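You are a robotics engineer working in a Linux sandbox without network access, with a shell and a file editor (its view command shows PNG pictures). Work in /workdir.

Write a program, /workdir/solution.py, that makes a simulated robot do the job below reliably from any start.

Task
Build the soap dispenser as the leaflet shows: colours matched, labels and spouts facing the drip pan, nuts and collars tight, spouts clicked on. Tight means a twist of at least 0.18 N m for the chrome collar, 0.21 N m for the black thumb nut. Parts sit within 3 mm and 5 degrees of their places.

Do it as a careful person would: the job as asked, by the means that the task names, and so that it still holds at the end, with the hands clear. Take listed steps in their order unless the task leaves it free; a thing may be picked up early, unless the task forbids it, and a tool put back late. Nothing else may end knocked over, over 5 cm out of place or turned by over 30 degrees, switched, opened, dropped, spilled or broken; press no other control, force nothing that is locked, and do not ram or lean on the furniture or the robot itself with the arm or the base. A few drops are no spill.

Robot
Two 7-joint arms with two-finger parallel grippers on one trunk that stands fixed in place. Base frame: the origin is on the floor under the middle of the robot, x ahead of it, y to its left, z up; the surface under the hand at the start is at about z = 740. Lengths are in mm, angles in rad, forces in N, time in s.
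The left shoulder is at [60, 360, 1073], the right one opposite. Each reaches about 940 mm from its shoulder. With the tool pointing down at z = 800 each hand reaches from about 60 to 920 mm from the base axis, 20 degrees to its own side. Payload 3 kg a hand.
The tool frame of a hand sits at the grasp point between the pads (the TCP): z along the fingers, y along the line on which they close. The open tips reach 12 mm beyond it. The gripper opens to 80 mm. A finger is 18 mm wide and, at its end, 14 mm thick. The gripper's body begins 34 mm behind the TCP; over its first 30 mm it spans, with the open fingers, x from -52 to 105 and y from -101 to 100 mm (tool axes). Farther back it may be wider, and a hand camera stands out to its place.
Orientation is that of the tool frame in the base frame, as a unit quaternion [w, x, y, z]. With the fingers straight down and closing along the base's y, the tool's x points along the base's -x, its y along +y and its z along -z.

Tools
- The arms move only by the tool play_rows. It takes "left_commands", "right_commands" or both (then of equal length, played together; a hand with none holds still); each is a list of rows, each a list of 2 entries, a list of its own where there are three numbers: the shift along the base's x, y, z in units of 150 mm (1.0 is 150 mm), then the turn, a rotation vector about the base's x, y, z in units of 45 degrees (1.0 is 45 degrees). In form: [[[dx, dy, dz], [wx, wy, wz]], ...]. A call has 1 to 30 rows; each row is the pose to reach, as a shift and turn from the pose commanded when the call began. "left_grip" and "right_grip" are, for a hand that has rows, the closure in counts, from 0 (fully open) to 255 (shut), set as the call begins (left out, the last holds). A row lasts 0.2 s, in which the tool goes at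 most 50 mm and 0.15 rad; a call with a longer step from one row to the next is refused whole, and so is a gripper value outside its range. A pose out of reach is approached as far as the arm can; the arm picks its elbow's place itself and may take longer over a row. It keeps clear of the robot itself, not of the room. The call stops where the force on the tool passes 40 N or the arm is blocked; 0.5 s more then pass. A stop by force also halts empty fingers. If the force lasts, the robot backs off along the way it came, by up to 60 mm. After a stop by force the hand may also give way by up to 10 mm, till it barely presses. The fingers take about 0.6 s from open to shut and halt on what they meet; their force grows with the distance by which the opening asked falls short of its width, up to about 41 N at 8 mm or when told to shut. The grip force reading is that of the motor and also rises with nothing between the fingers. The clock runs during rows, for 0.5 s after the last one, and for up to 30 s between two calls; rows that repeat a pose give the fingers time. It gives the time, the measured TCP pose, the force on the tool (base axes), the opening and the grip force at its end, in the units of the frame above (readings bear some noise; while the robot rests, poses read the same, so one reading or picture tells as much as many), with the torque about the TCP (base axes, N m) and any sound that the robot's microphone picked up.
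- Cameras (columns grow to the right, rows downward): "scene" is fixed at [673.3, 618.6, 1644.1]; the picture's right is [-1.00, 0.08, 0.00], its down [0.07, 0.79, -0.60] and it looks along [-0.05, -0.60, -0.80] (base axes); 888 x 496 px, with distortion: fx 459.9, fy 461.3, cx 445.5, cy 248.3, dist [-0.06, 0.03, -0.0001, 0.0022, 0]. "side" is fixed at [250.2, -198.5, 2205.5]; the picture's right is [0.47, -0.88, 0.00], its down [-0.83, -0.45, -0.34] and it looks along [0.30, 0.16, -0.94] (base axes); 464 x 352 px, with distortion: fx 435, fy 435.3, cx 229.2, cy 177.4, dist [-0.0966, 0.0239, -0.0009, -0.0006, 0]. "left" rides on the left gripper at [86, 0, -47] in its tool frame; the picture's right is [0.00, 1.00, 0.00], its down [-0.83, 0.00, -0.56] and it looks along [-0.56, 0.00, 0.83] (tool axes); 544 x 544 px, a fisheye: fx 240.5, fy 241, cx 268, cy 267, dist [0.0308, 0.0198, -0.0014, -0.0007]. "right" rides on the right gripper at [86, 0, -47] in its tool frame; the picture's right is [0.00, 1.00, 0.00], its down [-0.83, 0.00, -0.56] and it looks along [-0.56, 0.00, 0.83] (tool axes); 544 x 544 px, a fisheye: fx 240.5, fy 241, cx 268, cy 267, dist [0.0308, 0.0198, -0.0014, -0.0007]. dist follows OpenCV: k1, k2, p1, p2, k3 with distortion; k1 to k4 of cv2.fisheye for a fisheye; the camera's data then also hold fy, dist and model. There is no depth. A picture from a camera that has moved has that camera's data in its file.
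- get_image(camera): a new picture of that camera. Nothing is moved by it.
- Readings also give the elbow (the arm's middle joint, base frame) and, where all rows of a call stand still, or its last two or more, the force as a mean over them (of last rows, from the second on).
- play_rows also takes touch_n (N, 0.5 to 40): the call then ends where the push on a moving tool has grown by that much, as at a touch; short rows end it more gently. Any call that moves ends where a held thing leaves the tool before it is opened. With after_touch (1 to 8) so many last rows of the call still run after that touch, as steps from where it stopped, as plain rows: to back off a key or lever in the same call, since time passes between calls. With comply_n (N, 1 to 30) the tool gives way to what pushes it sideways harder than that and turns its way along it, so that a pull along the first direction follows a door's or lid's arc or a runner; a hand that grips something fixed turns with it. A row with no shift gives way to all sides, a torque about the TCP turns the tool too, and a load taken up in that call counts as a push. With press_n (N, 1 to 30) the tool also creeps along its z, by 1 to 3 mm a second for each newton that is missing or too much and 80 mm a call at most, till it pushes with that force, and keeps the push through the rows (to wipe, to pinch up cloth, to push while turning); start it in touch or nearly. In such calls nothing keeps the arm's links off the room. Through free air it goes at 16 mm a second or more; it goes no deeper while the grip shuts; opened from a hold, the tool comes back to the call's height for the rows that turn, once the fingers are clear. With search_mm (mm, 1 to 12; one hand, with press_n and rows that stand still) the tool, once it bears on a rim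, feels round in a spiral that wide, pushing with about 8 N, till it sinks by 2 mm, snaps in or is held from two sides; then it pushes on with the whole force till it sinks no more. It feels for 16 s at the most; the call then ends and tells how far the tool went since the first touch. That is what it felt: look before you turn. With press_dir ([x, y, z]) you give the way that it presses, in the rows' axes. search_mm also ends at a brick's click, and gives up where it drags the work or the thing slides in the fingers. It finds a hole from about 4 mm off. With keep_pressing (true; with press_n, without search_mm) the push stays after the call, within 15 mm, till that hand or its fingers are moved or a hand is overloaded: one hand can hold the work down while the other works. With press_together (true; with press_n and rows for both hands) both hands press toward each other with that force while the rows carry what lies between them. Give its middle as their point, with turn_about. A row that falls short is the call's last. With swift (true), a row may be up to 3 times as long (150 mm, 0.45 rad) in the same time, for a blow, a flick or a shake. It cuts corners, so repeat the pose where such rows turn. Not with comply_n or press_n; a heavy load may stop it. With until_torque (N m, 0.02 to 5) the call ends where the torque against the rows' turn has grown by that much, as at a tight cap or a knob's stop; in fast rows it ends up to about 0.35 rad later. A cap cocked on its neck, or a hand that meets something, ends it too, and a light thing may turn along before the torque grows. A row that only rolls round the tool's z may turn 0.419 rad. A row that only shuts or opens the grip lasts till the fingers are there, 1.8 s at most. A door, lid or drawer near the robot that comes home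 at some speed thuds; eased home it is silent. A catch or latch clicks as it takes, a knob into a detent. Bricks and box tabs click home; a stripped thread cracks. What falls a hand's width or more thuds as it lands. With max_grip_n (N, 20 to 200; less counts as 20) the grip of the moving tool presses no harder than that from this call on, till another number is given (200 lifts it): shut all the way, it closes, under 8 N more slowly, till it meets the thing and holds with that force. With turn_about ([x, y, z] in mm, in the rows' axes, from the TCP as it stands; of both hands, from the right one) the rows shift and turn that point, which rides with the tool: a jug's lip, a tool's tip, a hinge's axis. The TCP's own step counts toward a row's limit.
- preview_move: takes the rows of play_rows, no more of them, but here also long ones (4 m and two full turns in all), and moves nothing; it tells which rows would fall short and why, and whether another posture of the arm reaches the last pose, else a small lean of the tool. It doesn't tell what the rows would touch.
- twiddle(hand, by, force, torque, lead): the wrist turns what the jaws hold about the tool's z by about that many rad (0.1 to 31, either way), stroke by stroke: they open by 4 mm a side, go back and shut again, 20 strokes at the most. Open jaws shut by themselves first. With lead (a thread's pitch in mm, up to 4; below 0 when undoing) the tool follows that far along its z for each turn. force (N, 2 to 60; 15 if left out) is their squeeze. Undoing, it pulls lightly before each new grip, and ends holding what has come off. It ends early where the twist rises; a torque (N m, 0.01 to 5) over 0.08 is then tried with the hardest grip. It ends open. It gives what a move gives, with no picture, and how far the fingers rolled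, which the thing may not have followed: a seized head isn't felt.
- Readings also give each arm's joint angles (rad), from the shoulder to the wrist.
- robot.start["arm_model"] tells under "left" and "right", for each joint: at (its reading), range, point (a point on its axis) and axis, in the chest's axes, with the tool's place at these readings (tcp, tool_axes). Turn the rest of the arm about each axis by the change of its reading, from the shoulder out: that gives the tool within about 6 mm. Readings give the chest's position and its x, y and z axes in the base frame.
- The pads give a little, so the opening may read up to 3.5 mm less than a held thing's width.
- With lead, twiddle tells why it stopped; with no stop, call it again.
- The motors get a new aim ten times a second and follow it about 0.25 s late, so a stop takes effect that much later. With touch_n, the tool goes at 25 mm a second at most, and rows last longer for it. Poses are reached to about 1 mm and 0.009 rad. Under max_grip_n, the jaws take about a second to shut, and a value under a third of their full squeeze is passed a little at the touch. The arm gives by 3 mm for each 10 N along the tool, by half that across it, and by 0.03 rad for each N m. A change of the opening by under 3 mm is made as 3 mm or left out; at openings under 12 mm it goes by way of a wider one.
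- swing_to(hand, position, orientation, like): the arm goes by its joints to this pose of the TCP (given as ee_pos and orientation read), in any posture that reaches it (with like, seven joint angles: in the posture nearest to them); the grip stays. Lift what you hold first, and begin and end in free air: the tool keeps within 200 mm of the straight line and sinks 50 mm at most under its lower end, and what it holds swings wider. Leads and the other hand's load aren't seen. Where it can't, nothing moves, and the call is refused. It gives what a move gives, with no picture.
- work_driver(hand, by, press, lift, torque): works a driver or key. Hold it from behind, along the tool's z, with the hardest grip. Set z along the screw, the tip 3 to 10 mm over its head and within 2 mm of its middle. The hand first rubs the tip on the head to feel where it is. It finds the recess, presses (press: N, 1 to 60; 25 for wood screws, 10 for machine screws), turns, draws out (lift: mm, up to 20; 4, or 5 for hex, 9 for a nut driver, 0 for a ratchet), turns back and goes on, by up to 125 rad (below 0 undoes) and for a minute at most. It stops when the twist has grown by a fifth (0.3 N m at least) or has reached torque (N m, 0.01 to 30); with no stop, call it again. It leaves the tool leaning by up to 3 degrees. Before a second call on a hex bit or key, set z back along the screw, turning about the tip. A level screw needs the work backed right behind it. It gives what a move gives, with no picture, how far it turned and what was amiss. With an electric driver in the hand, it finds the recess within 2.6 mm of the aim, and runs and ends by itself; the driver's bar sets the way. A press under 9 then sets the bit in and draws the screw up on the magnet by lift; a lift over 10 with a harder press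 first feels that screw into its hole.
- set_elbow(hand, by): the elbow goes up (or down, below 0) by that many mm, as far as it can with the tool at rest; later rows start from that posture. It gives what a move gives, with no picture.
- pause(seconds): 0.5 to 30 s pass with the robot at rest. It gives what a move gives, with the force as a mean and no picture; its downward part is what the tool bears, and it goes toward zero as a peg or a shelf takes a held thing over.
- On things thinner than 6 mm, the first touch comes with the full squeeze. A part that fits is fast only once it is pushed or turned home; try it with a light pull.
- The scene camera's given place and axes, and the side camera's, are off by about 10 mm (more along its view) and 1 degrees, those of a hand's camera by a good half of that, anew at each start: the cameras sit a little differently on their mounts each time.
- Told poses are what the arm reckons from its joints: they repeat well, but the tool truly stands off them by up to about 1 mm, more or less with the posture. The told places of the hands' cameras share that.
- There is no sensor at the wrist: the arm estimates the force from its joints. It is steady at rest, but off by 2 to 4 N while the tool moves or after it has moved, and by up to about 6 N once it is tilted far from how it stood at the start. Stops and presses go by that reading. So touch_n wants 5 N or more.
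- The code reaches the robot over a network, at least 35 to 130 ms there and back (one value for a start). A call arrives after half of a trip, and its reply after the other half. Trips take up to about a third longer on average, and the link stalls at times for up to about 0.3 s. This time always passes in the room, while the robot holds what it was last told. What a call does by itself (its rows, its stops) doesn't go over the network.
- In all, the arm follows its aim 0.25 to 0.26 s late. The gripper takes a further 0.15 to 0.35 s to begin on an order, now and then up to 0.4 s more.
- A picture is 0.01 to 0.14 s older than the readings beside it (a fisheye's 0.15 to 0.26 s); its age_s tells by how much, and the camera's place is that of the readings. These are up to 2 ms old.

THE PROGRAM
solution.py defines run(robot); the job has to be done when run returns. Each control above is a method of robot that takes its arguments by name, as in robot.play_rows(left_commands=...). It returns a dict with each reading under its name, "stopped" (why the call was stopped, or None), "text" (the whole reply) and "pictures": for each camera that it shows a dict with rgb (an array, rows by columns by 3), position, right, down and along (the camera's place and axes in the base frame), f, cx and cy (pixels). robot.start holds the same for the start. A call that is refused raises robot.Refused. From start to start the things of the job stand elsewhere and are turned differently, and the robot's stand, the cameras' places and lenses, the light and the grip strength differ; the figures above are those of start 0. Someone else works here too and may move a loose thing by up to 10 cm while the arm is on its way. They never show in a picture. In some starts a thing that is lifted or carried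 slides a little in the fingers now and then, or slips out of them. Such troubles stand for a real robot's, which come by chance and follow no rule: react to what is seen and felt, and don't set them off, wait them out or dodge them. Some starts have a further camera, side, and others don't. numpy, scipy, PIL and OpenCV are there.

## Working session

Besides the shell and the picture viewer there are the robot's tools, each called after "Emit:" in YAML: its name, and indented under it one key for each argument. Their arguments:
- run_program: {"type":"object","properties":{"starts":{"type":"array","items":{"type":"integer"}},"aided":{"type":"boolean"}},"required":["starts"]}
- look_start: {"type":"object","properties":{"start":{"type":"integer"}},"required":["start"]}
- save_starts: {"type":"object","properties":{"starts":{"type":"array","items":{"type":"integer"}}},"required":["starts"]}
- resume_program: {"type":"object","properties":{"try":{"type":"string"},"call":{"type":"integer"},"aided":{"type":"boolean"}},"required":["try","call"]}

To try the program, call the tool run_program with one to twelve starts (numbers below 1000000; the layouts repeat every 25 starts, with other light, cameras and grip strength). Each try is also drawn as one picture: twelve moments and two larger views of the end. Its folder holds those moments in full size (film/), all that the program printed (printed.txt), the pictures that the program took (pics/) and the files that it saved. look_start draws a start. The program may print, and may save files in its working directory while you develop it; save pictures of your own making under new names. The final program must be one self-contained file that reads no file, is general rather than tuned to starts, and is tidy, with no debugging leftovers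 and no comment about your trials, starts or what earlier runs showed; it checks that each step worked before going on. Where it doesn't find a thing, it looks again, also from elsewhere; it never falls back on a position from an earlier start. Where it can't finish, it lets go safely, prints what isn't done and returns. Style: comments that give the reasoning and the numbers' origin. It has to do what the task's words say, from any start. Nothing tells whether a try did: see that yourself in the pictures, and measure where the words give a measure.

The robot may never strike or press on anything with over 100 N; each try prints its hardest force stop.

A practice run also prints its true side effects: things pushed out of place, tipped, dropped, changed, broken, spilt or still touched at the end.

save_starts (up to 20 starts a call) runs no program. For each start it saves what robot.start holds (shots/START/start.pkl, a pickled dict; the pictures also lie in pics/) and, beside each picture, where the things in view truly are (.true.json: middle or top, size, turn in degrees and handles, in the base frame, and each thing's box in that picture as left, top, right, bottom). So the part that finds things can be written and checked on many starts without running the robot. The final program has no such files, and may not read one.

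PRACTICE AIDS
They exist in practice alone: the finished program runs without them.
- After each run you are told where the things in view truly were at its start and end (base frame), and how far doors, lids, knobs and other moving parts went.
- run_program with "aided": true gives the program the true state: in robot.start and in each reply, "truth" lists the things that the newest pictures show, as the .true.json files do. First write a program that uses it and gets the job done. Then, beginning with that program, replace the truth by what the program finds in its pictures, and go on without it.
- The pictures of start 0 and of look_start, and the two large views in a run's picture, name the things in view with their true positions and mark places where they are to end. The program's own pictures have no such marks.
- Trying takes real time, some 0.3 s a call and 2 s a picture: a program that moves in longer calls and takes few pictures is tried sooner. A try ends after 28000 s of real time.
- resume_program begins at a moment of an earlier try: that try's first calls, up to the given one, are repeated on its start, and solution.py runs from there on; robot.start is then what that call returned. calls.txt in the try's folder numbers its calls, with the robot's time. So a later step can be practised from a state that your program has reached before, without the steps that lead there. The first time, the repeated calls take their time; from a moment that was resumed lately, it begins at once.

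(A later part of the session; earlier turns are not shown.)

```bash
cd /workdir && cat src/50_plan.py
```

```text
# --------------------------------------------------------------------------------------------
# Planning: which hand takes a part how, and where it is set down on the way if need be.
# --------------------------------------------------------------------------------------------

HOVER = 65.0                 # over a grasp by this much, the hand's camera has the part in its middle
DESCENT = 20.0               # mm a row: in the 0.25 s that a stop takes, the arm's give then adds under 50 N


def grip(point, below, width, headings, most, spare=(16, 10), cost=0.0, rest=0, fine=90, inward=9, aside=(0,), rolls=(0,), yaws=(0,)):
    """A family of grips on a part that rests in the given way.

    The pads meet at the point (in the part's frame) and reach no more than `below` under it. They
    close along y turned by a heading, and the tool leans about that line by up to `most`. The
    jaws open by `spare` more than the width. Only leans up to `fine` may fit the part into place.
    To get a part out of a corner, the pads may also stand aside (mm) or close askew (rolls, yaws).
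    """
    return types.SimpleNamespace(**locals())


ALONG_X, ALONG_Y = (90, 270), (0, 180)
ACROSS_ARM = (0, 20, 160, 180, 200, 340)
ASKEW = (40, 140, 220, 320)                # a pad then pushes the spout's arm round by some degrees
CORNER = dict(cost=2, fine=-1, aside=(0, -6, 6), rolls=(0, -12, 12))
GRIPS = {
    # The pan's wall is pinched: beside the tile slots there is no room for a finger outside it.
    "pan": [grip((-22, y, 9.5), 4.5, 2.5, ALONG_X, 42, (14,), abs(y) / 25) for y in (0, -35, 35)]
           + [grip((0, y, 9), 6, 47, ALONG_X, 42, cost=2, fine=-1) for y in (0, -35, 35)]
           + [grip((0, -93.5, 9.5), 4.5, 2.5, ALONG_Y, 42, (14,), 3, fine=-1)],
    # By its tab, with the finger tips over the rim of the pan that it goes into; or across its width.
    "grid": [grip((0, 0, 16), 4, 4, ALONG_X, 42, (12,))]
            + [grip((0, y, 5), below, 39, ALONG_X, 42, (12, 8), 2 + abs(y) / 30 + (below < 3), fine=-1)
               for y in (0, -25, 25, -50, 50, -75, 75) for below in (4, 1.5)],
    # By its ends, with the tips clear of the pocket's lip behind its slot. Pinched by its faces, it
    # would lean over between the pads.
    "tile": [grip((-2, 0, 22), 6, 44, ALONG_Y, 42, (12, 8)), grip((0, 0, 6), 6, 44, ALONG_Y, 56, (12, 8), rest=3, fine=-1),
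             *(grip((0, 0, z), 1.5, 44, ALONG_Y, 56, (12, 8), 1, rest) for rest in (1, 2) for z in (21, 25))],
    "flask": [grip((0, 0, 102), 9, 24, range(0, 360, 15), 63, (20, 12), 0.5, fine=42),
              grip((0, 0, 79), 8, 48, range(0, 360, 90), 49),
              *(grip((0, 0, z), 9, 48, range(0, 360, 90), 126, cost=1, fine=56) for z in (64, 35)),
              grip((0, 0, 45), 9, 48, range(0, 360, 90), 126, (10,), 2, fine=-1, aside=(-8, 8))],
    # Where it lies at the start, only fingers in its holes can lean far enough to reach it.
    "bar": [grip((0, y, 3), 2.7, 42, ALONG_X, 21, (14, 10), abs(y) / 18) for y in (0, -36, 36)]
           + [grip((0, -36, 2.5), below, 46, ALONG_Y, 28, (12,), 3, fine=-1) for below in (2.1, 5.5)],
    "nut": [grip((0, 0, 10), 7, 27, (0,), 49, fine=21), grip((0, 0, 10), 7, 27, ALONG_X, 42, rest=1, fine=-1),
            grip((0, 0, 10), 5, 27, (0,), 42, rest=2, fine=-1)],
    "pump": [grip((0, 0, 20), 7.5, 8, (0,), 42, (16,)), grip((0, 0, 24), 7, 8, ALONG_X, 49, (16,), 2, 1)],
    "collar": [grip((0, 0, 11), 6, 34, (0,), 49, fine=21)],
    # One that lies on its side is taken from the tip of its arm to its back, to turn it about that
    # arm, or by its ends, to bring it to where there is room for that.
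    "spout": [grip((0, 0, 14), 7, 23.5, ACROSS_ARM, 42, fine=28), grip((0, 0, 14), 7, 23.5, ASKEW, 42, cost=1, fine=-1)]
             + [grip((-22.9, y, 15), below, 69.3, ALONG_X, 49, (10.7,), rest=rest, fine=-1, inward=5.5)
                for rest, y, below in ((1, -4.8, 3.2), (2, 4.8, 3.2), (3, 0, 7))]
             + [grip((0, 0, 11.5), below, 23, ALONG_Y, 21, cost=cost, rest=rest, fine=-1)
                for rest in (1, 2, 3) for below, cost in ((8, 0), (2, 1))]
             + [grip((0, 0, 18), 5, 23.5, ACROSS_ARM + ASKEW, 56, (9,), **CORNER),
                grip((-22.9, 0, 15), 8, 69.3, ALONG_X, 56, (10.7,), inward=5.5, **CORNER),
                *(grip((x, 0, 17), 4, 7.6, ALONG_Y, 56, (9,), **CORNER) for x in (-30, -48))]}


class Grasps:
    """All ways to hold a kind of part: tool poses in the part's frame, and what goes with each."""

    def __init__(self, kind):
        rows, skin = [], kind.shape.solids.skin(2 if kind.radius < 45 else 3)
        for g in GRIPS[kind.name]:
            rest, shut = kind.rests[g.rest], hand_solids(g.width + 4)
            near = skin[np.linalg.norm(skin - g.point, axis=1) < 120]
            for towards, lean, aside in itertools.product(g.headings, range(-g.most, g.most + 1, 7), g.aside):
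                R = turn(Y, lean) @ DOWN
                side = 1 if lean >= 0 else -1
                # From the finger's lowest corner the point lies up and, unless the finger stands
                # on that corner, inward.
                inward = -g.inward * side * np.cos(np.radians(2 * lean))
                to_point = place(R, (-9 * side, 0, 12.25)) + g.below * Z + (inward + aside) * X
                if abs(lean) > 90:
                    to_point = 3 * R[:3, 2] + aside * X
                at_point = inverse(rest) @ shift(place(rest, g.point)) @ turn(Z, towards)
                local = place(inverse(at_point @ shift(-to_point) @ R), near)
                if shut.only(slice(0, 4)).distance(local).min() > 0.2 and shut.only(slice(4, 8)).distance(local).min() > 2.5:
                    rows += [(at_point @ turn(Z, yaw) @ turn(X, roll) @ shift(-to_point) @ R, g.width, g.width + spare,
                              g.cost + (spare != g.spare[0]) + abs(aside) / 4 + np.hypot(roll, yaw) / 5, abs(lean) <= g.fine)
                             for spare, roll, yaw in itertools.product(g.spare, g.rolls, g.yaws)]
        self.T, self.width, self.opening, self.cost, self.fine = map(np.array, zip(*rows))
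        n = kind.fold or 24
        self.spins = np.array([turn(Z, 360 * k / n) for k in range(n)])


class Planner:
    STAGE = 6.0              # a setting down costs as much as leaning the tool by 60 degrees more

    def __init__(self, world, arms):
        self.world, self.arms, self.grasps = world, arms, {}
        hand = hand_solids(0)
        parts = [hand.only([k]).skin(spacing) for k, spacing in enumerate((4.6, 7, 4.6, 7, 11.5, 11.5, 23, 11.5))]
        self.points = np.concatenate(parts)
        self.fingers = sum(len(p) for p in parts[:4])
        # As the jaws open, a finger's inner face marks where it was and its outer face where it gets to.
        y = self.points[:, 1]
        self.side = np.concatenate([np.full(len(p), s) for p, s in zip(parts, (1, 1, -1, -1, 0, 0, 0, 0))])
        self.outer = np.clip(np.abs(y) / 14.5, 0, 1)
        self.ball = np.array([leaning(a, b) for a in range(0, 91, 18) for b in range(0, 360, 360 // (1 + a // 5))])

    def hand_points(self, arm, tools, width, opening):
        """Points on the hand, the wrist and the forearm's end for each tool pose; the fingers' come first."""
        local = np.repeat(self.points[None], len(tools), 0)
        width, opening = np.reshape(width, (-1, 1)), np.reshape(opening, (-1, 1))
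        local[..., 1] += self.side * (width + self.outer * (opening - width)) / 2
        wrist = arm.posture(tools)[2][:, None]
        forearm = wrist + 120 * unit(arm.shoulder - wrist)
        return np.concatenate([local @ tools[:, :3, :3].transpose(0, 2, 1) + tools[:, None, :3, 3],
                               wrist + 72 * self.ball, forearm + 62 * self.ball], 1)

    def cost(self, arm, tools, width, opening, rise, relief):
        """How awkward it is to bring the hand straight down to each tool pose; infinite if it can't be done."""
        cost = np.full(len(tools), np.inf)
        k = np.flatnonzero(arm.reaches(tools) & arm.reaches(raised(tools, rise)) & (tools[:, 2, 2] < -0.45))
        for k in np.array_split(k, len(k) // 200 + 1):
            points = self.hand_points(arm, tools[k], *(np.broadcast_to(w, len(tools))[k] for w in (width, opening)))
            fingers, body = points[:, :self.fingers], points[:, self.fingers:]
            clear = [(p[..., 2] - relief.at(p, margin)).min(1, initial=1e3) > over
                     for p, margin, over in ((fingers, 2, 0.1), (body, 4, 3), (fingers, 6, 0.1), (body, 12, 8))]
            length, degrees, _ = arm.posture(tools[k])
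            awkward = (np.degrees(np.arccos(np.clip(-tools[k, 2, 2], -1, 1))) / 10 + 1.5 * ~clear[2] + 1.0 * ~clear[3]
                       + np.maximum(1 - length / 15, 0) + np.maximum(1.5 - degrees / 20, 0) + np.abs(arm.twist(tools[k])) / 300)
            cost[k] = np.where(clear[0] & clear[1], awkward, np.inf)
        return cost

    def ways(self, grasps, poses, rise, relief, wanted=True, letting_go=False):
        """For a part at any of the poses (pose, grasp, 4, 4): the least cost by arm and grasp, and
        the pose that has it."""
        poses = np.broadcast_to(poses, (len(poses), len(grasps.T), 4, 4))
        opening = np.minimum(grasps.opening, grasps.width + 12) if letting_go else grasps.opening
        cost = np.full((len(self.arms), *poses.shape[:2]), np.inf)
        for a, arm in enumerate(self.arms):
            g = np.flatnonzero(np.broadcast_to(wanted, (len(self.arms), len(grasps.T)))[a])
            if len(g):
                tools = (poses[:, g] @ grasps.T[g]).reshape(-1, 4, 4)
                widths = (np.tile(w[g], len(poses)) for w in (grasps.width, opening))
                cost[a][:, g] = self.cost(arm, tools, *widths, rise, relief).reshape(len(poses), -1)
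        return cost.min(1) + grasps.cost, poses[cost.argmin(1), np.arange(len(grasps.T))]

    @staticmethod
    def rise(part, T, relief):
        """How far a part has to come up from this pose to be free of what is round it."""
        skin = place(T, part.kind.skin)
        return max((relief.at(skin, 4) - skin[:, 2]).max(), 5)

    def spots(self, part, rest, relief, away):
        """Free places on the mat for a part that rests so, where both hands get at it best, each
        with a cost for being cramped or near the points in `away`. What can't stand goes into a holder."""
        if rest[2, 2] > 0.9 and not part.kind.stands:
            return [(T @ turn(Z, yaw), 0) for T in self.world.holders(part) for yaw in (0, 180)
                    if not len(away) or np.linalg.norm(place(T, part.kind.middle) - part.middle) > 25]
        mat = self.world.mat.T
        room = Relief(Solids(), distance_to(np.abs(relief.z - mat[2, 3]) > 0.5))
        centres = place(mat, np.stack(np.meshgrid(np.arange(-145, 60, 8.0), np.arange(-370, 371, 16.0), [0.0]), -1).reshape(-1, 3))
        # The hand's body reaches about 100 mm to each side of what it takes.
        near = np.maximum(150 - np.linalg.norm(centres[:, None, :2] - np.reshape(away, (-1, 3))[:, :2], axis=2).min(1, initial=150), 0)
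        farther_arm = np.max([np.linalg.norm((centres - arm.shoulder)[:, :2], axis=1) for arm in self.arms], axis=0)
        rest = shift(-place(rest, part.kind.middle) * [1, 1, 0]) @ rest
        outline = place(rest, part.kind.skin[::len(part.kind.skin) // 120 + 1])
        yaws = np.arange(0, 360 if rest[2, 2] ** 2 < 0.99 else 360 / part.kind.fold if part.kind.fold else 1, 30)
        found = []
        for yaw in yaws + heading(mat[:3, 0]):
            free = room.at(centres[:, None] + place(turn(Z, yaw), outline)).min(1)
            merit = np.where(free > 5 + part.kind.radius / 25, 3 * np.minimum(free, 30) - np.maximum(farther_arm, 740) - 10 * near, -np.inf)
            for _ in range(3 if len(yaws) > 6 else 6):
                k = merit.argmax()
                if merit[k] > -np.inf:
                    found.append((shift(centres[k]) @ turn(Z, yaw) @ rest, max(1.5 - free[k] / 14, 0) + near[k] / 10))
                merit[np.linalg.norm(centres - centres[k], axis=1) < 70] = -np.inf
        return found

    @staticmethod
    def tipped(kind, grasps, T, degrees):
        """The part at a pose, tipped about each grasp's closing line and standing on its edge. To lay
        it down, that line is also made level, or the lower finger would reach the mat first."""
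        R, closing = np.zeros((len(grasps.T), 4, 4)) + np.eye(4), grasps.T[:, :3, 1]
        levelling = np.cross(T[2, :3], closing) * (closing @ T[2, :3])[:, None] * (abs(T[2, 2]) < 0.5)
        R[:, :3, :3] = (Rotation.from_rotvec(levelling) * Rotation.from_rotvec(closing * np.radians(degrees))).as_matrix()
        poses = T @ shift(kind.middle) @ R @ shift(-kind.middle)
        skin = kind.skin[::len(kind.skin) // 300 + 1]
        poses[:, 2, 3] = place(T, skin)[:, 2].min() - (poses[:, 2, :3] @ skin.T).min(1)
        return poses

    def take(self, part, relief):
        """The grasps of a part's kind, and their costs and the part's pose for taking it where it is."""
        if part.kind not in self.grasps:
            self.grasps[part.kind] = Grasps(part.kind)
        grasps, rise = self.grasps[part.kind], max(self.rise(part, part.T, relief) + 20, HOVER)
        return grasps, *self.ways(grasps, (part.T @ grasps.spins)[:, None], rise, relief)

    def plan(self, part, goal, aside=False, away=()):
        """The next move that brings a part towards its goal, or None. With `aside`, it is to be
        set down on the mat in any case."""
        kind, relief = part.kind, self.world.relief(part)
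        grasps, take, start = self.take(part, relief)
        for T in part.misses:
            take += 4 * (np.abs(start @ grasps.T - T)[..., :3, :3].max((-1, -2)) < 0.3)
        if not np.isfinite(take).any():
            return None
        fit_in, to = self.ways(grasps, (goal @ grasps.spins)[:, None], self.rise(part, goal, relief) + 20, relief, grasps.fine, True)
        set_down, down_at = np.full(take.shape, np.inf), to.copy()
        direct = np.inf if aside else fit_in
        # Costs are worked out backwards from the goal: by way of one place on the mat, and failing
        # that by way of more. A part let go of on its edge, tipped by up to 24 degrees, falls onto its foot.
        upright, plain = kind.rests[:1], grasps.cost < 2
        now = kind.nearest_rest(part.T)
        lying = [now] + [rest for rest in kind.unheld if rest[2, 2] < 0.75 and not np.allclose(rest, now)]
        further = [(lying, plain), ([now], False)] if part.T[2, 2] < -0.75 else [(lying if part.T[2, 2] < 0.75 else upright, False)]
        for rests, more in ((upright, False), (upright, plain), *further):
            if (take + direct).min() < self.STAGE + 2 or np.isfinite(take + set_down).any():
                break
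            onward = np.minimum(fit_in, set_down)
            stages = [(crowded + self.STAGE + (self.ways(grasps, (T @ grasps.spins)[:, None], HOVER, relief, np.isfinite(onward))[0]
                                               + onward).min(), T) for rest in rests for T, crowded in self.spots(part, rest, relief, away)]
            for value, T in sorted(stages, key=lambda stage: stage[0])[:30]:
                turned_over = part.T[2, :3] @ T[2, :3] < 0.75 and kind.fold or part.T[2, 2] < 0.75 <= T[2, 2]
                for tip in (0, -12, 12, -24, 24) if turned_over and (kind.stands or T[2, 2] < 0.75) else (0,):
                    if np.isfinite(value):
                        poses = np.array([self.tipped(kind, grasps, S, tip) for S in T @ grasps.spins])
                        cost, at = self.ways(grasps, poses, HOVER, relief, np.isfinite(take) | more, True)
                        cost += value + abs(tip) / 8
                        better = cost < set_down
                        set_down[better], down_at[better] = cost[better], at[better]
        total = take + np.minimum(direct, set_down)
        a, g = np.unravel_index(total.argmin(), total.shape)
        if not np.isfinite(total[a, g]):
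            return None
        final = not aside and fit_in[a, g] <= set_down[a, g]
        return types.SimpleNamespace(arm=self.arms[a], start=start[a, g], grasp=grasps.T[g], width=grasps.width[g],
                                     opening=grasps.opening[g], to=(to if final else down_at)[a, g], final=final, cost=total[a, g])

    def push(self, arm, part):
        """Tool poses to begin and end a push on a small part with the tube of the pump in hand,
        which reaches where the hand's body has no room. Or None. It goes towards the nearest place
        that is 70 mm from all that is tall, and no farther from the robot than the base."""
        world, pump, skin = self.world, arm.part.kind.skin, place(part.T, part.kind.skin)
        with_it, without, floor = world.relief(), world.relief(part), skin[:, 2].min()
        cramped = distance_to(without.z > floor + 45) < 70
        cramped[int(world.base.T[0, 3]) - Relief.LOW[0]:] = True
        to_go = Relief(Solids(), distance_to(~cramped))
        foot = skin[skin[:, 2] < floor + 8]
        # The tube's end stays 5 mm over the ground: pushed that low, the part slides and doesn't tip.
        centre = np.r_[foot[:, :2].mean(0), floor + 5 - pump[:, 2].min()]
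        clear = lambda points, relief, margin=2: (points[..., 2] > relief.at(points, margin)).all()
        pushes = []
        for way in (leaning(90, towards) for towards in range(0, 360, 6)):
            start, steps = centre - 17.5 * way, np.linspace(0, 32, 9)[:, None, None] * way
            if clear(pump + start, with_it) and clear(pump + start + steps, without) and clear(foot + 2 * Z + steps, without, -1):
                pushes.append((to_go.at(centre + 30 * way), start, start + 35 * way))
        holds = np.array([turn(Z, spin) @ inverse(arm.hold) for spin in range(0, 360, 15)])
        for _, *ends in sorted(pushes, key=lambda push: push[0]):
            cost = sum(self.cost(arm, shift(end) @ holds, arm.width, arm.width, 45, with_it) for end in ends)
            if np.isfinite(cost).any():
                return [shift(end) @ holds[cost.argmin()] for end in ends]
        return None

    def route(self, arm, B, load=None, lowest=0.0):
        """Rows to a tool pose: straight up, across at the lowest height that clears everything by
        15 mm, and straight down. The load is points in the tool's frame."""
        A, relief = arm.pose, self.world.relief()
        tops = [raised(T, max(lowest - T[2, 3], 0)) for T in (A, B)]
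        for _ in range(6):
            tops = [arm.drawn_in(T) for T in tops]
            across = arm.sweep(*tops)
            fine = np.array([tops[0]] + [T for a, b in zip([tops[0]] + across, across) for T in between(a, b, 14, 4)])
            points = self.hand_points(arm, fine, arm.gap, 80 if load is None else arm.gap)
            if load is not None:
                points = np.concatenate([points, load @ fine[:, :3, :3].transpose(0, 2, 1) + fine[:, None, :3, 3]], 1)
            lack = (relief.at(points, 12) + 15 - points[..., 2]).max(1)
            if lack.max() < 1:
                break
            level = (fine[:, 2, 3] + lack)[lack > 0].max()
            tops = [raised(T, max(level - T[2, 3], 0)) for T in tops]
        if load is not None:
            # A load rises only where it has to, by a slope that ends a good row early: if it slips,
            # it has less far to fall.
            need, k = np.maximum(fine[:, 2, 3] + lack, lowest), np.arange(len(fine))
            need = (need - 14 * np.maximum(np.abs(k[:, None] - k) - 4, 0)).max(1)
            need[0], need[-1] = max(need[0], A[2, 3]), max(need[-1], B[2, 3])
            need = np.minimum(np.maximum.accumulate(need), np.maximum.accumulate(need[::-1])[::-1])
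            fine = [arm.drawn_in(raised(T, min(z - T[2, 3], 0))) for T, z in zip(fine, need)]
            tops, across = [fine[0], fine[-1]], arm.pace(fine)
        # A row is repeated at each corner, or the arm would cut it.
        up = between(A, tops[0]) + tops[:1] if apart(A, tops[0])[0] > 2 else []
        down = tops[1:] + between(tops[1], B, DESCENT) if apart(B, tops[1])[0] > 0.01 else []
        return up + across + down
```

```bash
cd /workdir && cat src/55_scout.py
```

```text
# --------------------------------------------------------------------------------------------
# Getting about, and looking for things.
# --------------------------------------------------------------------------------------------

HIGH = TABLE + 160           # an empty hand travels with its tips over a flask, wherever that is put


class Trouble(Exception):
    """A step did not go as it should. The message tells what was seen or felt."""


class Slip(Trouble):
    def __init__(self):
        super().__init__("it slipped out of the fingers")


class Missing(Trouble):
    """A part was looked for everywhere in vain."""


class Scout:
    """Moves the hands through free air, and keeps the world up to date with their cameras."""

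    # For the left hand, from the mat's middle: x, y, height, yaw, lean and its heading. The right
    # hand does the same mirrored. Together they see each spot of the table from several sides.
    SURVEY = ((-75, 130, 212, 0, 0, 0), (-35, 70, 202, -10, 22, 0), (-65, 400, 222, 20, 0, 0),
              (-15, 330, 222, 70, 12, 90), (5, 330, 227, -90, 0, 0), (-75, 130, 187, -90, 25, -90),
              (-65, 220, 197, -140, 22, 90), (15, 190, 237, -180, 0, 0))

    def __init__(self, robot):
        self.robot, self.readings, self.world = robot, dict(robot.start), World()
        self.arms = [Arm(robot, self.readings, name, robot.start["arm_model"][name]) for name in ("left", "right")]
        self.planner = Planner(self.world, self.arms)
        self.surveys = 0

    def travel(self, arm, T, gap=None, rest=0, again=True):
        if arm.skew > 0.4:
            arm.raise_elbow()
        if self.world.mat.T is None:
            rows = arm.sweep(arm.pose, T)
        elif arm.part:
            # A load is carried low, unless something whose place isn't known may be in its way.
            load = place(arm.hold, arm.part.kind.skin[::len(arm.part.kind.skin) // 200 + 1])
            hanging = -(load @ T[2, :3]).min()
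            rows = self.planner.route(arm, T, load, HIGH - 30 + hanging if self.missing() else 0)
        else:
            rows = self.planner.route(arm, T, lowest=HIGH)
        stopped = arm.play(rows + [T] * rest, gap)
        if arm.part and not arm.holding:
            raise Slip()
        if apart(arm.pose, T)[0] > 5:
            if stopped or not again:
                raise Trouble(f"the {arm.name} hand did not get there ({stopped})")
            # Nothing was in its way, so a joint is at its end. High up, the arm can change its posture.
            arm.line(raised(arm.pose, max(1020 - arm.pose[2, 3], 0)))
            arm.straighten()
            self.travel(arm, T, gap, rest, again=False)

    def park(self, arm):
        """Out of the other arm's way, and clear of the table and the wall."""
        T = tool_at((470, arm.side * 430, 1020))
        if self.world.mat.T is not None:
            T = tool_at((520, 670 if arm.side > 0 else self.world.mat.T[1, 3] - 470, 1030))
        if max(apart(arm.pose, T)) > 5:
            self.travel(arm, T)
        if arm.skew > 0.35:
            arm.straighten()

    def look(self, arm, T=None, gap=None):
        """A picture from where the hand is, or from a pose. A picture is up to 0.26 s old, so the
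        hand rests for two rows first."""
        if T is not None:
            self.park(self.arms[arm is self.arms[0]])
            self.travel(arm, T, gap, rest=2)
        arm.view = View(self.robot.get_image(camera=arm.name)["pictures"][arm.name], arm.camera, arm.told, arm.gap)
        return arm.view

    def survey(self):
        """Pictures of the whole table; each time from somewhat other places."""
        views, (dx, dy, spin) = [], ((0, 0, 0), (-40, -60, 25), (25, 50, -25))[self.surveys % 3]
        self.surveys += 1
        for arm in self.arms:
            for x, y, z, yaw, lean, towards in self.SURVEY:
                T = tool_at(place(self.world.mat.T, (x + dx, arm.side * (y + dy), z)), arm.side * (yaw + spin), leaning(lean, arm.side * towards))
                T = arm.drawn_in(T, 12)
                if arm.reaches(T):
                    views.append(self.look(arm, T, 80))
        return views

    def missing(self):
        return [part for part in self.world.parts
                if part.T is None and part not in (self.world.leaflet, *(arm.part for arm in self.arms))]

    def search_table(self, views, strict=1.0):
        x, y, _ = self.world.mat.T[:3, 3]
        self.world.search(self.missing(), views, (x - 203, y - 570), (x + 262, y + 570), strict)
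        self.find_labels(views)

    def find_labels(self, views):
        for part in self.world.known():
            if part.faces is not None:
                self.world.find_label(part, views)

    def begin(self):
        """Find the mat, learn from it how the cameras sit, and find the kit."""
        world, views = self.world, []
        for x, y, z in ((470, 430, 1020), (560, 250, 1080), (620, 400, 1080)):
            views += [self.look(arm, tool_at((x, arm.side * y, z))) for arm in self.arms]
            if world.find_mat(views) > 0.25:
                break
            world.mat.T = None
        else:
            raise Trouble("the mat is not to be seen")
        views, mat, base, bar = self.survey(), world.mat, world.base, world.bar
        calibrate(views, [mat], lambda thing: Solids(), (30, 20, 12, 8, 5, 4), "teal")
        calibrate(views, [mat], lambda thing: Solids(), (5, 4, 3, 3, 2))
        # The kit comes with the base in the mat's middle and with the bar, the tiles and the pumps
        # in their holders. That is tried first; what isn't seen there is searched for like the rest.
        base.T, bar.T = mat.T @ shift(35, 0, 12), world.holders(bar)[0]
        others = lambda thing: world.solids(thing)
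        calibrate(views, [mat, base, bar], others, (5, 4, 4, 3, 3, 2.5, 2, 2))
        for arm in self.arms:
            centre_on_pads(arm.camera, views)
        calibrate(views, [mat, base, bar], others, (4, 3, 2.5, 2, 2), mounts=False)
        world.find_leaflet(views)
        for part in (base, bar, *world.tiles, *world.pumps):
            for T in world.holders(part) if part.T is None else [part.T]:
                near = world.best_views(part, T, views)
                evidence, T = world.refine(part, T, near, FLAT) if near else (0, T)
                part.T = None
                if evidence > part.kind.seen:
                    part.find(T, near)
                    break
        self.search_table(views)

    def look_round(self, points, count, heights, normals=None, without=None):
        """Pictures of the points from different sides, with the TCP at any of the heights. Points
        with normals are on a face, which may well be hidden from every side."""
        world, centre, choices = self.world, points.mean(0), []
        others, relief = world.solids(without), world.relief()
        for arm in self.arms:
            tools = np.array([arm.drawn_in(tool_at((*centre[:2], z), yaw) @ shift(back, 0, 0), 10)
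                              for yaw in range(0, 360, 30) for z in heights for back in (0, 45)])
            room = np.isfinite(self.planner.cost(arm, raised(tools, -15), 70, 90, 15, relief))
            for T in tools[room]:
                view = arm.view.moved(T)
                sight = view.eye - points
                square_on = 1 if normals is None else np.maximum((unit(sight) * normals).sum(1) - 0.25, 0)
                worth = (view.sees(points) & ~others.hide(points, view.eye, 2)) * square_on / (sight ** 2).sum(1)
                if worth.any():
                    choices.append([worth, unit(view.eye - centre), arm, T])
        if not choices and normals is None:
            raise Trouble("no camera can get a view of it")
        chosen, need = [], np.ones(len(points))
        while choices and len(chosen) < count:
            # What has been seen matters less from then on, and a change of arms takes time.
            best = max(choices, key=lambda c: c[0] @ need * (1 if any(c[2] is d[2] for d in chosen) else 0.7))
            chosen.append(best)
            need[best[0] > 0] *= 0.5
            choices = [c for c in choices if angle_between(c[1], best[1]) > 28]
        return [self.look(arm, T, 80) for _, _, arm, T in sorted(chosen, key=lambda c: (c[2] is not chosen[0][2], c[2].twist(c[3])))]

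    def review(self, point):
        """Look at all that is within reach of a drop or of someone's 10 cm from a point. What is
        no longer where it was is searched for there, with all else that is missing."""
        world = self.world
        spots = np.array([(point[0] + x, point[1] + y, 0) for x in range(-120, 121, 40) for y in range(-120, 121, 40)], float)
        spots[:, 2] = world.relief().at(spots) + 8
        views = self.look_round(spots[spots[:, 2] > TABLE], 5, (HIGH, HIGH + 45))
        self.confirm([part for part in world.known() if np.linalg.norm((part.middle - point)[:2]) < 120 + part.kind.radius], views)
        world.search([part for part in self.missing() if part.last is not None], views, point[:2] - 200, point[:2] + 200)
        self.find_labels(views)

    def confirm(self, parts, views):
        """Fit parts anew. Those count as lost whose place is well in view and bears no sign of them."""
        world = self.world
        if world.base in parts and world.base.placed:
            evidence, T = world.refine_base(views)
            if evidence > world.base.kind.seen and world.base.off(T) > 1:
                world.move(world.base, T)
        for part in parts:
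            near = world.best_views(part, part.T, views)
            if near and part not in (world.base, world.leaflet) and not world.locked(part):
                evidence, T = world.refine(part, part.T, near, SNUG if part.placed else FLAT)
                if evidence > part.kind.seen:
                    if not part.placed and part.off(T) > 2:
                        part.T, part.views, part.inspected = T, near, False
                elif evidence < (0.4 if part.placed else 0.8) * part.kind.seen and world.witness(part, T, near)[1] > 30:
                    part.lose()

    def measure_hosts(self, part):
        """Measure from several sides where the base stands, and the part on it that this one goes on."""
        world, base = self.world, self.world.base
        points = place(base.T, base.shape.edges[::10, :3])
        views = self.look_round(np.vstack([points, place(part.seat, part.shape.edges[::10, :3])]), 4, (HIGH, HIGH + 45), without=base)
        evidence, T = world.refine_base(views)
        if evidence < base.kind.seen:
            # What stands on the base is left out of the search for it, and then moved with it.
            views = self.survey()
            with world.supposing({other: None for other in world.known() if other.placed}):
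                world.search([base], views, points.mean(0)[:2] - 280, points.mean(0)[:2] + 280)
                T = base.T
            if T is None:
                raise Missing("the base is nowhere to be seen")
        world.move(base, T)
        if part.host is not base and not self.perched(part.host, views):
            world.move(part.host, world.refine(part.host, part.host.T, views, SNUG)[1])

    def perched(self, part, views):
        """Whether this is the pan or the grid, caught on the rim round its place. It then has to be put in anew."""
        T = self.world.refine_perched(part, views) if part in (self.world.pan, self.world.grid) else None
        if T is not None:
            part.T, part.views, part.inspected, part.placed, part.fitted = T, views, True, False, False
        return T is not None

    def find(self, part):
        """Look for a lost part: first round the place where it was, then twice over the whole table.
        In the end a fainter sign of it will do, as it is looked at closely before it is touched."""
        if part.T is None and part.last is not None:
            self.review(place(part.last, part.kind.middle))
        for strict in (1.0, 0.75):
            if part.T is None:
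                self.search_table(self.survey(), strict)
        if part.T is None:
            raise Missing("it is nowhere to be seen")

    def close_ups(self, part):
        top = place(part.T, part.kind.skin)[:, 2].max()
        return self.look_round(place(part.T, part.shape.edges[::len(part.shape.edges) // 20 + 1, :3]), 3,
                               top + np.array([45, 80, 120, 160]), without=part)

    def inspect(self, part, views=None):
        """How a part leans or lies is only told well enough from close by."""
        views, middle, wide = views or self.close_ups(part), part.middle, 45 + part.kind.radius
        part.last, part.T = part.T, None
        self.world.search([part], views, middle[:2] - wide, middle[:2] + wide, 0.85)
        if part.T is None:
            part.ghosts.append(middle)
            part.lose()
            raise Trouble("it is not where it was")
        part.inspected = len(views) > 1
        self.find_labels(views)

    def look_at_face(self, part, face):
        """A picture of the place where the label is if the part has this pose."""
        points = place(face, part.kind.label.reshape(-1, 3)[::4])
        return self.look_round(points, 1, points[:, 2].mean() + np.array([40, 80, 125]), -face[:3, 0], part)

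    def look_for_label(self, part):
        """Look at the places that have not been seen well, until the label is found."""
        for face in part.T @ part.kind.likes:
            k = np.abs(part.T @ part.kind.likes - face).sum((1, 2)).argmin()      # the pose turns as more is seen
            if part.faces is not None and part.faces[k, 1] < 0.15:
                self.find_labels(self.look_at_face(part, face))
```

```bash
cd /workdir && cat src/20_parts.py src/40_arm.py
```

```text
# --------------------------------------------------------------------------------------------
# The kit. Sizes were measured in close-up pictures. A part's frame has z up and x away from the
# drip pan, as it sits in the dispenser.
# --------------------------------------------------------------------------------------------

TABLE, MAT = 740.0, 8.0                    # the table's height (from the task), the mat's thickness
PITCH, POSTS = 72.0, 130.0                 # from the middle pocket to the next, and to a post
POCKETS = {"green": PITCH, "orange": 0.0, "purple": -PITCH}      # as on the leaflet

# Where the kit's holders keep its parts, in the mat's frame.
HOLDERS = {"bar": [(123, 0, 12)], "tile": [(-120, y, 0) for y in (205, 275, 345)], "pump": [(110, y, 94) for y in (-230, -285, -340)]}

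# Rows of points on a flask's label and on a tile's lettering; and the four turns that leave the
# part's outline as it is, but not its label.
LABELS = {"flask": (np.array([[(-24.5, y, z) for y in np.linspace(-10, 10, 7)] for z in np.linspace(38, 71, 9)]),
                    np.array([turn(Z, 90 * k) for k in range(4)])),
          "tile": (np.array([[(-2.0, y, z) for y in np.linspace(-16, 16, 33)] for z in (17, 18, 19)]),
                   np.array([np.eye(4)] + [about((0, 0, 14), turn(axis, 180)) for axis in (Z, X, Y)]))}

# By how much a threaded part turns and sinks till it is tight, the thread's pitch, the TCP's height over
# the tight part (the pads then cover it from first to last), its width, and the twist asked for (N m).
THREADS = {"nut": types.SimpleNamespace(turn=2200, sink=9.4, pitch=1.5, height=16, width=27, twist=0.21),
           "collar": types.SimpleNamespace(turn=730, sink=5.5, pitch=2.75, height=18, width=34, twist=0.18)}


def hand_solids(gap):
    """The gripper in its tool frame: fingers (the first four solids), body, camera and wrist."""
    s = Shape()
    for side in (np.eye(4), turn(Z, 180)):
        s.block((-9, gap / 2, -7), (9, gap / 2 + 14.5, 12.25), frame=side)
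        s.block((-10.5, gap / 2 + 1, -36), (10.5, gap / 2 + 26, -7), frame=side)
    s.block((-22, -102, -110), (22, 102, -34))
    s.block((-52, -17, -78), (-22, 17, -42))
    s.block((-45, -45, -210), (45, 45, -105), is_round=True)
    s.block((22, -17, -80), (105, 17, -47))
    return s.solids


def pads_shape():
    """The outline of the two black pads at full opening, as the hand's camera sees it."""
    s = Shape(1)
    for side in (1, -1):
        corners = np.array([(8.8, 43, 9.5), (8.8, 49.6, 9.5), (8.8, 49.6, -4.95),
                            (-10.35, 49.6, -4.95), (-10.35, 43, -4.95)]) * (1, side, 1)
        for a, b in zip(corners, corners[1:]):
            s.line(a + unit(b - a), b - unit(b - a), X - Z, Z - X)
    return s


def mat_shape():
    s = Shape(12)
    s.box((-160, -390, -MAT), (160, 390, 0), foot=False)
    return s


def bench_shape():
    """In the mat's frame: the table, the mat, and what is fixed on and beside it."""
    s = Shape()
    s.block((-194, -594, -60), (420, 594, -MAT))
    s.block((-160, -390, -MAT), (160, 390, 0))
    s.block((90, -368, 90), (130, -202, 94))                     # the pump rack
    for y in (-368, -206):
        s.block((90, y, 0), (130, y + 4, 90))
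    for y in (205, 275, 345):                                    # tile holders
        s.block((-125, y - 25, 0), (-115, y + 25, 9))
    for y in (-100, 100):                                        # the bar's rests
        s.block((105, y - 5, 0), (141, y + 5, 12))
    for y in (-215, -280, -345):                                 # pegs
        s.block((22, y - 3, 0), (28, y + 3, 9), is_round=True)
    s.block((72, 426, -MAT), (360, 610, 70))                     # the tub of cloths
    s.block((95, 440, 70), (330, 595, 85))
    s.block((-600, -700, -60), (-165, -605, 600))                # the wall to the robot's right
    return s


def leaflet_shape():
    """An A3 sheet on a stand that slopes by 60 degrees, with 10 mm to spare at each side."""
    s = Shape(12)
    s.box((0, -220, -5), (305, 220, 1), frame=turn(Y, -60))
    s.block((-5, -220, 0), (5, 220, 8))
    return s


def base_shape():
    s = Shape(5)
    s.box((-100.4, -146.2, -12), (31.1, 146.2, 0), 1, crease=False)
    for y in POCKETS.values():
        for k in range(4):
            wall = shift(0, y, 0) @ turn(Z, 90 * k)
            s.block((25, -27.6, 0), (27.6, 27.6, 20.5), frame=wall)      # its flared lip shows no sharp edge
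        for x in (-40, -32):                                     # the walls of the tile's slot
            s.block((x, y - 25, 0), (x + 2, y + 25, 10))
    for k, (u, v) in enumerate([(24.5, 96), (96, 24.5)] * 2):                    # the rim round the pan
        s.block((u, -v, 0), (u + 2, v, 5), frame=shift(-70, 0, 0) @ turn(Z, 90 * k))
    for y in (-POSTS, POSTS):
        s.spacing = 4
        s.cylinder(8, 0, 90, centre=(0, y), ends=(1,))
        s.spacing = 2
        s.cylinder(4, 90, 107, 0.5, centre=(0, y), ends=(1,))
    return s


def bar_shape():
    s = Shape(5)
    s.box((-21, -145, 0), (21, 145, 5), 0.3, solid=False)
    s.spacing = 3
    for y in POCKETS.values():
        s.ring(13, 5, 1, -1, centre=(0, y))
    for y in (-POSTS, POSTS):
        s.ring(4.2, 5, 1, -1, centre=(0, y))
    for x in (-21, 13):
        s.block((x, -145, 0), (x + 8, 145, 5))
    for y0, y1 in ((-145, -85.5), (-58.5, -13.5), (13.5, 58.5), (85.5, 145)):
        s.block((-13, y0, 0), (13, y1, 5))
    return s


def pan_shape():
    """Its short ends have their points closer together: they alone tell where it is along its length."""
    s = Shape()
    s.block((-23.5, -95, 0), (23.5, 95, 4), 1)
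    for k, (u, v) in enumerate([(23.5, 95), (95, 23.5)] * 2):
        R, s.spacing = turn(Z, 90 * k), 2 if k % 2 else 4
        s.block((u - 2.5, -v, 0), (u, v, 14), 1, R)
        for x, z, side, up, radius in ((u - 1, 13.2, X, Z, 1), (u - 1, 1, X, -Z, 1), (u - 2.5, 14.2, -X, Z, 0)):
            s.line(place(R, (x, 5.5 - v, z)), place(R, (x, v - 5.5, z)), place(R, side), up, radius, crease=not radius)
    return s


def grid_shape():
    s = Shape(6)
    for x in np.linspace(-18, 18, 5):
        s.box((x - 1.5, -87, 0), (x + 1.5, 87, 8), foot=abs(x) > 17)
    s.spacing = 2
    for y in (-91, -2, 87):
        s.box((-19.5, y, 0), (19.5, y + 4, 8), foot=y != -2)
    s.box((-2, -12, 8), (2, 12, 20), foot=False)
    return s


def tile_shape():
    s = Shape(2)
    s.box((-2, -22, 0), (2, 22, 28), 0.5, crease=False)
    return s


def flask_shape():
    """Its corners, its foot and its shoulder are each rounded by another radius."""
    s = Shape(3)
    s.block((-24, -24, 0), (24, 24, 90), 5)
    for R in (turn(Z, 90 * k) for k in range(4)):
        for a, b, face, radius in (((17, 17, 3), (17, 17, 84), Y, 7), ((22, -17, 2), (22, 17, 2), -Z, 2), ((19, -17, 85), (19, 17, 85), Z, 5)):
            s.line(place(R, a), place(R, b), place(R, X), place(R, face), radius, crease=False)
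    s.spacing = 2
    s.cylinder(12, 90, 111, 0.7, ends=(1,))
    s.ring(8.5, 111, 1, -1)
    return s


def pump_shape():
    """The origin is under the flange."""
    s = Shape(1.5)
    s.cylinder(4, 11, 31, 0.5, ends=(1,))
    s.cylinder(7, 2, 11, 0.5, ends=(1,))
    s.cylinder(12, 0, 2, 0.3)
    s.spacing = 3
    s.cylinder(7.5, -26, 0, ends=(-1,))
    s.cylinder(2.5, -90, -26, ends=())
    return s


def collar_shape():
    """Its side is a mirror and shows no edges; its top does."""
    s = Shape(2)
    s.block((-17, -17, 0), (17, 17, 17), 1, is_round=True)
    s.ring(16, 18, 1)
    s.ring(7.6, 18, 1, -1)
    return s


def nut_shape():
    """A knurled disc on a hub."""
    s = Shape(2)
    s.cylinder(8.7, 0, 4, ends=(-1,))
    s.cylinder(13.1, 4, 16.2, 0.5)
    s.ring(4.2, 16.2, 1, -1)
    s.ring(4.2, 0, -1, -1)
    return s


def spout_shape():
    s = Shape(2)
    s.cylinder(11.5, 0, 23.2, 1)
    s.ring(4.5, 0, -1, -1)
    s.box((-57.5, -3.8, -3.3), (-10, 3.8, 3.3), 0.7, shift(0, 0, 19.2) @ turn(Y, -4.2), crease=False)
    return s


class Kind:
    """What is known of a kind of part.

    entry: how far over its place it can first catch on a rim. fold: in how many turns about z it
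    is the same part (0: in any turn); looks: the same for its outline alone. lying: the turns that
    bring it to rest in other ways than upright. seen: the evidence that it has to reach, which is
    more than other things of the kit give for its shape.
    """

    def __init__(self, name, shape, entry=0.0, fold=1, looks=None, tone=None, lying=(), seen=0.3):
        self.name, self.shape, self.entry, self.fold, self.tone, self.seen = name, shape, entry, fold, tone, seen
        self.looks = fold if looks is None else looks
        self.label, self.likes = LABELS.get(name, (None, np.eye(4)[None]))
        self.skin = shape.solids.skin(3 if np.ptp(shape.edges[:, :3]) < 350 else 40)
        self.middle = (self.skin.min(0) + self.skin.max(0)) / 2
        self.radius = np.linalg.norm(self.skin - self.middle, axis=1).max()
        self.rests = [self.resting(R) for R in (np.eye(4), *lying)]
        self.stands = name not in ("tile", "pump")               # these need a holder to stay upright
        self.unheld = [rest for rest in self.rests if self.stands or abs(rest[2, 2]) < 0.5]

    def resting(self, R):
        """The pose that is turned so and has its lowest point at height 0."""
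        return shift(0, 0, -place(R, self.skin)[:, 2].min()) @ R

    def nearest_rest(self, T):
        """The way of resting that is nearest to a pose, be it turned about its z to a like outline."""
        spins = np.arange(self.looks) * 360 / self.looks if self.looks else [heading(T[2]) - 90]
        return max((rest @ turn(Z, -spin) for rest in self.rests for spin in spins), key=lambda rest: rest[2, :3] @ T[2, :3])

    def levelled(self, T):
        """The pose, tipped about the part's middle onto its nearest side."""
        return about(place(T, self.middle), swing((T @ inverse(self.nearest_rest(T)))[:3, 2], Z)) @ T


KINDS = {kind.name: kind for kind in (
    Kind("leaflet", leaflet_shape()),
    Kind("base", base_shape()),
    Kind("pan", pan_shape(), 5, 2, seen=0.55),
    Kind("grid", grid_shape(), 10.5, 2, seen=0.37),
    Kind("tile", tile_shape(), 8, 1, 2, lying=[turn(Y, 90), turn(Y, -90), turn(Y, 180)]),
    Kind("flask", flask_shape(), 21, 1, 4, lying=[turn(X, 90)]),
    Kind("bar", bar_shape(), 21, 2, seen=0.5),
    Kind("nut", nut_shape(), 3.5, 0, tone="black", lying=[turn(X, 90), turn(X, 180)]),
    Kind("pump", pump_shape(), 26, 0, lying=[turn(X, 84)]),
    Kind("collar", collar_shape(), 9, 0, seen=0.5),
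    # On its side a spout rests on its cylinder and the tip of its arm; upside down, on its top.
    Kind("spout", spout_shape(), 11, lying=[turn(Y, -8) @ turn(X, 90), turn(Y, -8) @ turn(X, -90), turn(X, 180)]))}


# --------------------------------------------------------------------------------------------
# The arms.
# --------------------------------------------------------------------------------------------

DOWN = turn(Y, 180)          # fingers straight down, the camera on the robot's side
ROW_MM, ROW_DEG, ROWS = 48.0, 8.3, 30      # a little under play_rows' 50 mm and 0.15 rad


def tool_at(position, yaw=0.0, pointing=-Z):
    """A tool pose: turned by yaw about the vertical, then leaned to point the given way."""
    return shift(position) @ swing(-Z, pointing) @ turn(Z, yaw) @ DOWN


def leaning(degrees, towards):
    """The direction that leans from straight down by so much, towards the given heading."""
    a, b = np.radians([degrees, towards])
    return np.array([np.sin(a) * np.cos(b), np.sin(a) * np.sin(b), -np.cos(a)])


def between(A, B, step=ROW_MM, angle=ROW_DEG):
    """Poses on the straight way from A (left out) to B."""
    distance, degrees = apart(A, B)
    n = max(1, int(np.ceil(max(distance / step, degrees / angle))))
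    way = np.r_[B[:3, 3] - A[:3, 3], rotation_vector(B @ inverse(A))]
    return [about(A[:3, 3], screw(way * k / n)) @ A for k in range(1, n + 1)]


class Arm:
    """One arm: what it can reach, and its moves. All arms share the latest readings."""

    # From arm_model: shoulder to elbow and elbow to wrist, the wrist's offset from the tool's
    # axis, how far behind the TCP that is, and the forearm's slant against its own joint axis.
    UPPER, FORE, OFFSET, BEHIND, SLANT = 326.6, 392.8, 88.0, 207.0, 12.1

    def __init__(self, robot, readings, name, model):
        self.robot, self.readings, self.name = robot, readings, name
        self.side = 1 if name == "left" else -1
        self.shoulder = np.add(readings["chest position"], model["point"][1])
        self.last_joint = np.array(model["range"][6])
        self.camera = Camera()
        self.view = None                   # its camera's latest picture
        self.part = self.hold = None       # what it holds, and that part's pose in the tool's frame
        self.width = 0.0                   # of that part, between the pads
        self.heard = ""                    # the sounds that came with its moves

    def read(self, key):
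        return self.readings[f"{self.name}_{key}"]

    @property
    def told(self):
        w, *v = self.read("orientation")
        return pose(self.read("ee_pos"), Rotation.from_quat([*v, w]).as_matrix())

    @property
    def pose(self):
        return self.camera.drift @ self.told

    @property
    def gap(self):
        return self.read("finger_gap")

    @property
    def holding(self):
        """The opening may read 3.5 mm under a held thing's width; empty jaws shut to 0."""
        return max(self.width - 4.5, 0.8) < self.gap < self.width + 2.5 and self.read("finger_force") > 8

    def twist(self, T):
        """The tool's yaw against the arm's own plane, which the last joint has to make up."""
        x, z = T[..., :3, 0], T[..., :3, 2]
        level = x - (x[..., 2:] / (z[..., 2:] - 1.000001)) * (z - Z)
        out = T[..., :3, 3] - self.BEHIND * z - self.shoulder
        degrees = np.degrees(np.arctan2(-level[..., 1], -level[..., 0]) - np.arctan2(out[..., 1], out[..., 0]))
        middle = self.side * np.degrees(self.last_joint.mean())
        return middle + wrap(degrees - middle)

    def posture(self, T):
        """For tool poses: mm of reach to spare, degrees to spare at the wrist, the wrist's place."""
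        z = T[..., :3, 2]
        out = T[..., :3, 3] - self.BEHIND * z - self.shoulder
        across = out - z * (out * z).sum(-1, keepdims=True)
        wrist = out - self.OFFSET * unit(across)
        span = np.linalg.norm(wrist, axis=-1)
        spare = self.UPPER + self.FORE - span
        cosine = (span ** 2 + self.FORE ** 2 - self.UPPER ** 2) / (2 * span * self.FORE)
        forearm = np.degrees(np.arcsin(wrist[..., 2] / span) - np.arccos(np.clip(cosine, -1, 1))) - self.SLANT
        pitch = np.degrees(np.arctan2(z[..., 2], (z * unit(out * [1, 1, 0])).sum(-1)))
        pitch = np.where(pitch > 0, pitch - 360, pitch)
        lean = np.degrees(np.arccos(np.clip(-z[..., 2], -1, 1)))
        # A lean is partly made by the forearm's roll, which uses up some of the last joint's range.
        half = np.degrees(np.ptp(self.last_joint)) / 2
        roll = half - np.abs(self.twist(T) - self.side * np.degrees(self.last_joint.mean())) - 0.3 * lean
        # The sixth joint lets the tool point up to 33 degrees beyond the forearm.
        return spare, np.minimum(roll, 33 - (pitch - forearm)), wrist + self.shoulder

    def reaches(self, T, spare=2.5):
        """Within 15 degrees of a joint's end the arm starts to give up position for turn."""
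        length, degrees, _ = self.posture(T)
        return (length >= spare) & (degrees >= 15)

    def drawn_in(self, T, spare=2.5):
        """The pose, moved towards the shoulder as far as it takes to bring it within reach."""
        for _ in range(3):
            T = shift(unit((self.shoulder - T[:3, 3]) * [1, 1, 0]) * max(spare - self.posture(T)[0], 0)) @ T
        return T

    def sweep(self, A, B):
        """Poses from A (left out) to B through free air: the long way round where the wrist needs
        it, and drawn in towards the shoulder where the straight way is out of reach."""
        twists = self.twist(A), self.twist(B)
        n = max(1, np.linalg.norm(B[:3, 3] - A[:3, 3]) / ROW_MM, abs(twists[1] - twists[0]) / 20,
                angle_between(A[:3, 2], B[:3, 2]) / 10)
        share = np.linspace(0, 1, 4 * int(np.ceil(n)) + 1)
        wanted = min(12, self.posture(A)[0], self.posture(B)[0])
        fine = [A]
        for s in share[1:-1]:
            T = tool_at(A[:3, 3] * (1 - s) + B[:3, 3] * s, 0, A[:3, 2] * (1 - s) + B[:3, 2] * s)
            fine.append(self.drawn_in(T @ turn(Z, self.twist(T) - twists[0] * (1 - s) - twists[1] * s), wanted))
        return self.pace(fine + [B])

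    @staticmethod
    def pace(fine):
        """Rows as long as are allowed, evenly along a finely given way."""
        steps = [apart(A, B) for A, B in zip(fine, fine[1:])]
        time = np.cumsum([0] + [max(d / ROW_MM, a / ROW_DEG, 1e-9) for d, a in steps])
        rows = []
        for t in np.linspace(0, time[-1], int(np.ceil(time[-1])) + 1)[1:]:
            k = min(np.searchsorted(time, t), len(time) - 1)
            A, B = fine[k - 1], fine[k]
            way = np.r_[B[:3, 3] - A[:3, 3], rotation_vector(B @ inverse(A))]
            rows.append(about(A[:3, 3], screw(way * (t - time[k - 1]) / (time[k] - time[k - 1]))) @ A)
        return rows

    def play(self, poses, gap=None, **options):
        """Go through the poses. Returns why the arm stopped, or None. The rows are reckoned from the
        measured pose, which takes out what the arm fell short by; under load its aim stays ahead.
        No pose is asked for that is out of reach: it could pull the elbow through straight."""
        origin, poses = self.pose, [self.drawn_in(T, 0.5) for T in poses]
        for first in range(0, len(poses), ROWS):
            batch = poses[first:first + ROWS]
            rows = [[((T[:3, 3] - origin[:3, 3]) / 150).tolist(),
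                     (rotation_vector(T @ inverse(origin)) / (np.pi / 4)).tolist()] for T in batch]
            if gap is not None:
                options[self.name + "_grip"] = int(round(255 * (1 - gap / 80)))
            reply = self.robot.play_rows(**{self.name + "_commands": rows}, **options)
            self.readings.update(reply)
            self.heard += reply.get("heard") or ""
            if reply["stopped"]:
                return reply["stopped"]
            origin = batch[-1]
        return None

    def line(self, T, step=ROW_MM, rest=0, **options):
        return self.play(between(self.pose, T, step) + [T] * rest, **options)

    def roll(self, degrees, step, pitch, **options):
        """Turn clockwise about the vertical, sinking with a thread. No error in the pose is taken
        out: against a part that is held, that would drag the base along."""
        start, angles = self.pose, np.linspace(0, degrees, int(np.ceil(abs(degrees) / step)) + 1)[1:]
        return self.play([shift(0, 0, -pitch * a / 360) @ about(start[:3, 3], turn(Z, -a)) @ start for a in angles], **options)

    def grip(self, gap, **options):
        """A jolt as a finger touches something can stop the call, and the fingers with it: they are then sent on."""
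        if self.play([self.pose], gap=gap, **options):
            self.play([self.pose], gap=gap, **options)

    def feel(self):
        """Press down and feel round in a spiral. Returns whether what is held sank into its place."""
        return "sank" in (self.play([self.pose] * 3, press_n=8, search_mm=3, press_dir=[0, 0, -1]) or "")

    @property
    def skew(self):
        """How far the upper arm is rolled (rad). posture() takes the elbow to be straight up, at 0."""
        return abs(self.read("joint angles")[2])

    def raise_elbow(self):
        """The arm's own choice lets the elbow wander off in the course of many moves, and the
        forearm could then lean on the wall. This brings it most of the way up, the tool at rest."""
        with contextlib.suppress(self.robot.Refused):
            self.readings.update(self.robot.set_elbow(hand=self.name, by=300))

    def straighten(self):
        """Take the posture with the elbow straight up. The tool strays meanwhile, so this needs free air."""
        pose = dict(position=self.read("ee_pos"), orientation=self.read("orientation"))
        self.readings.update(self.robot.swing_to(hand=self.name, like=[-0.6, 0.1, 0, 2.1, 0, 1, -0.6], **pose))
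```

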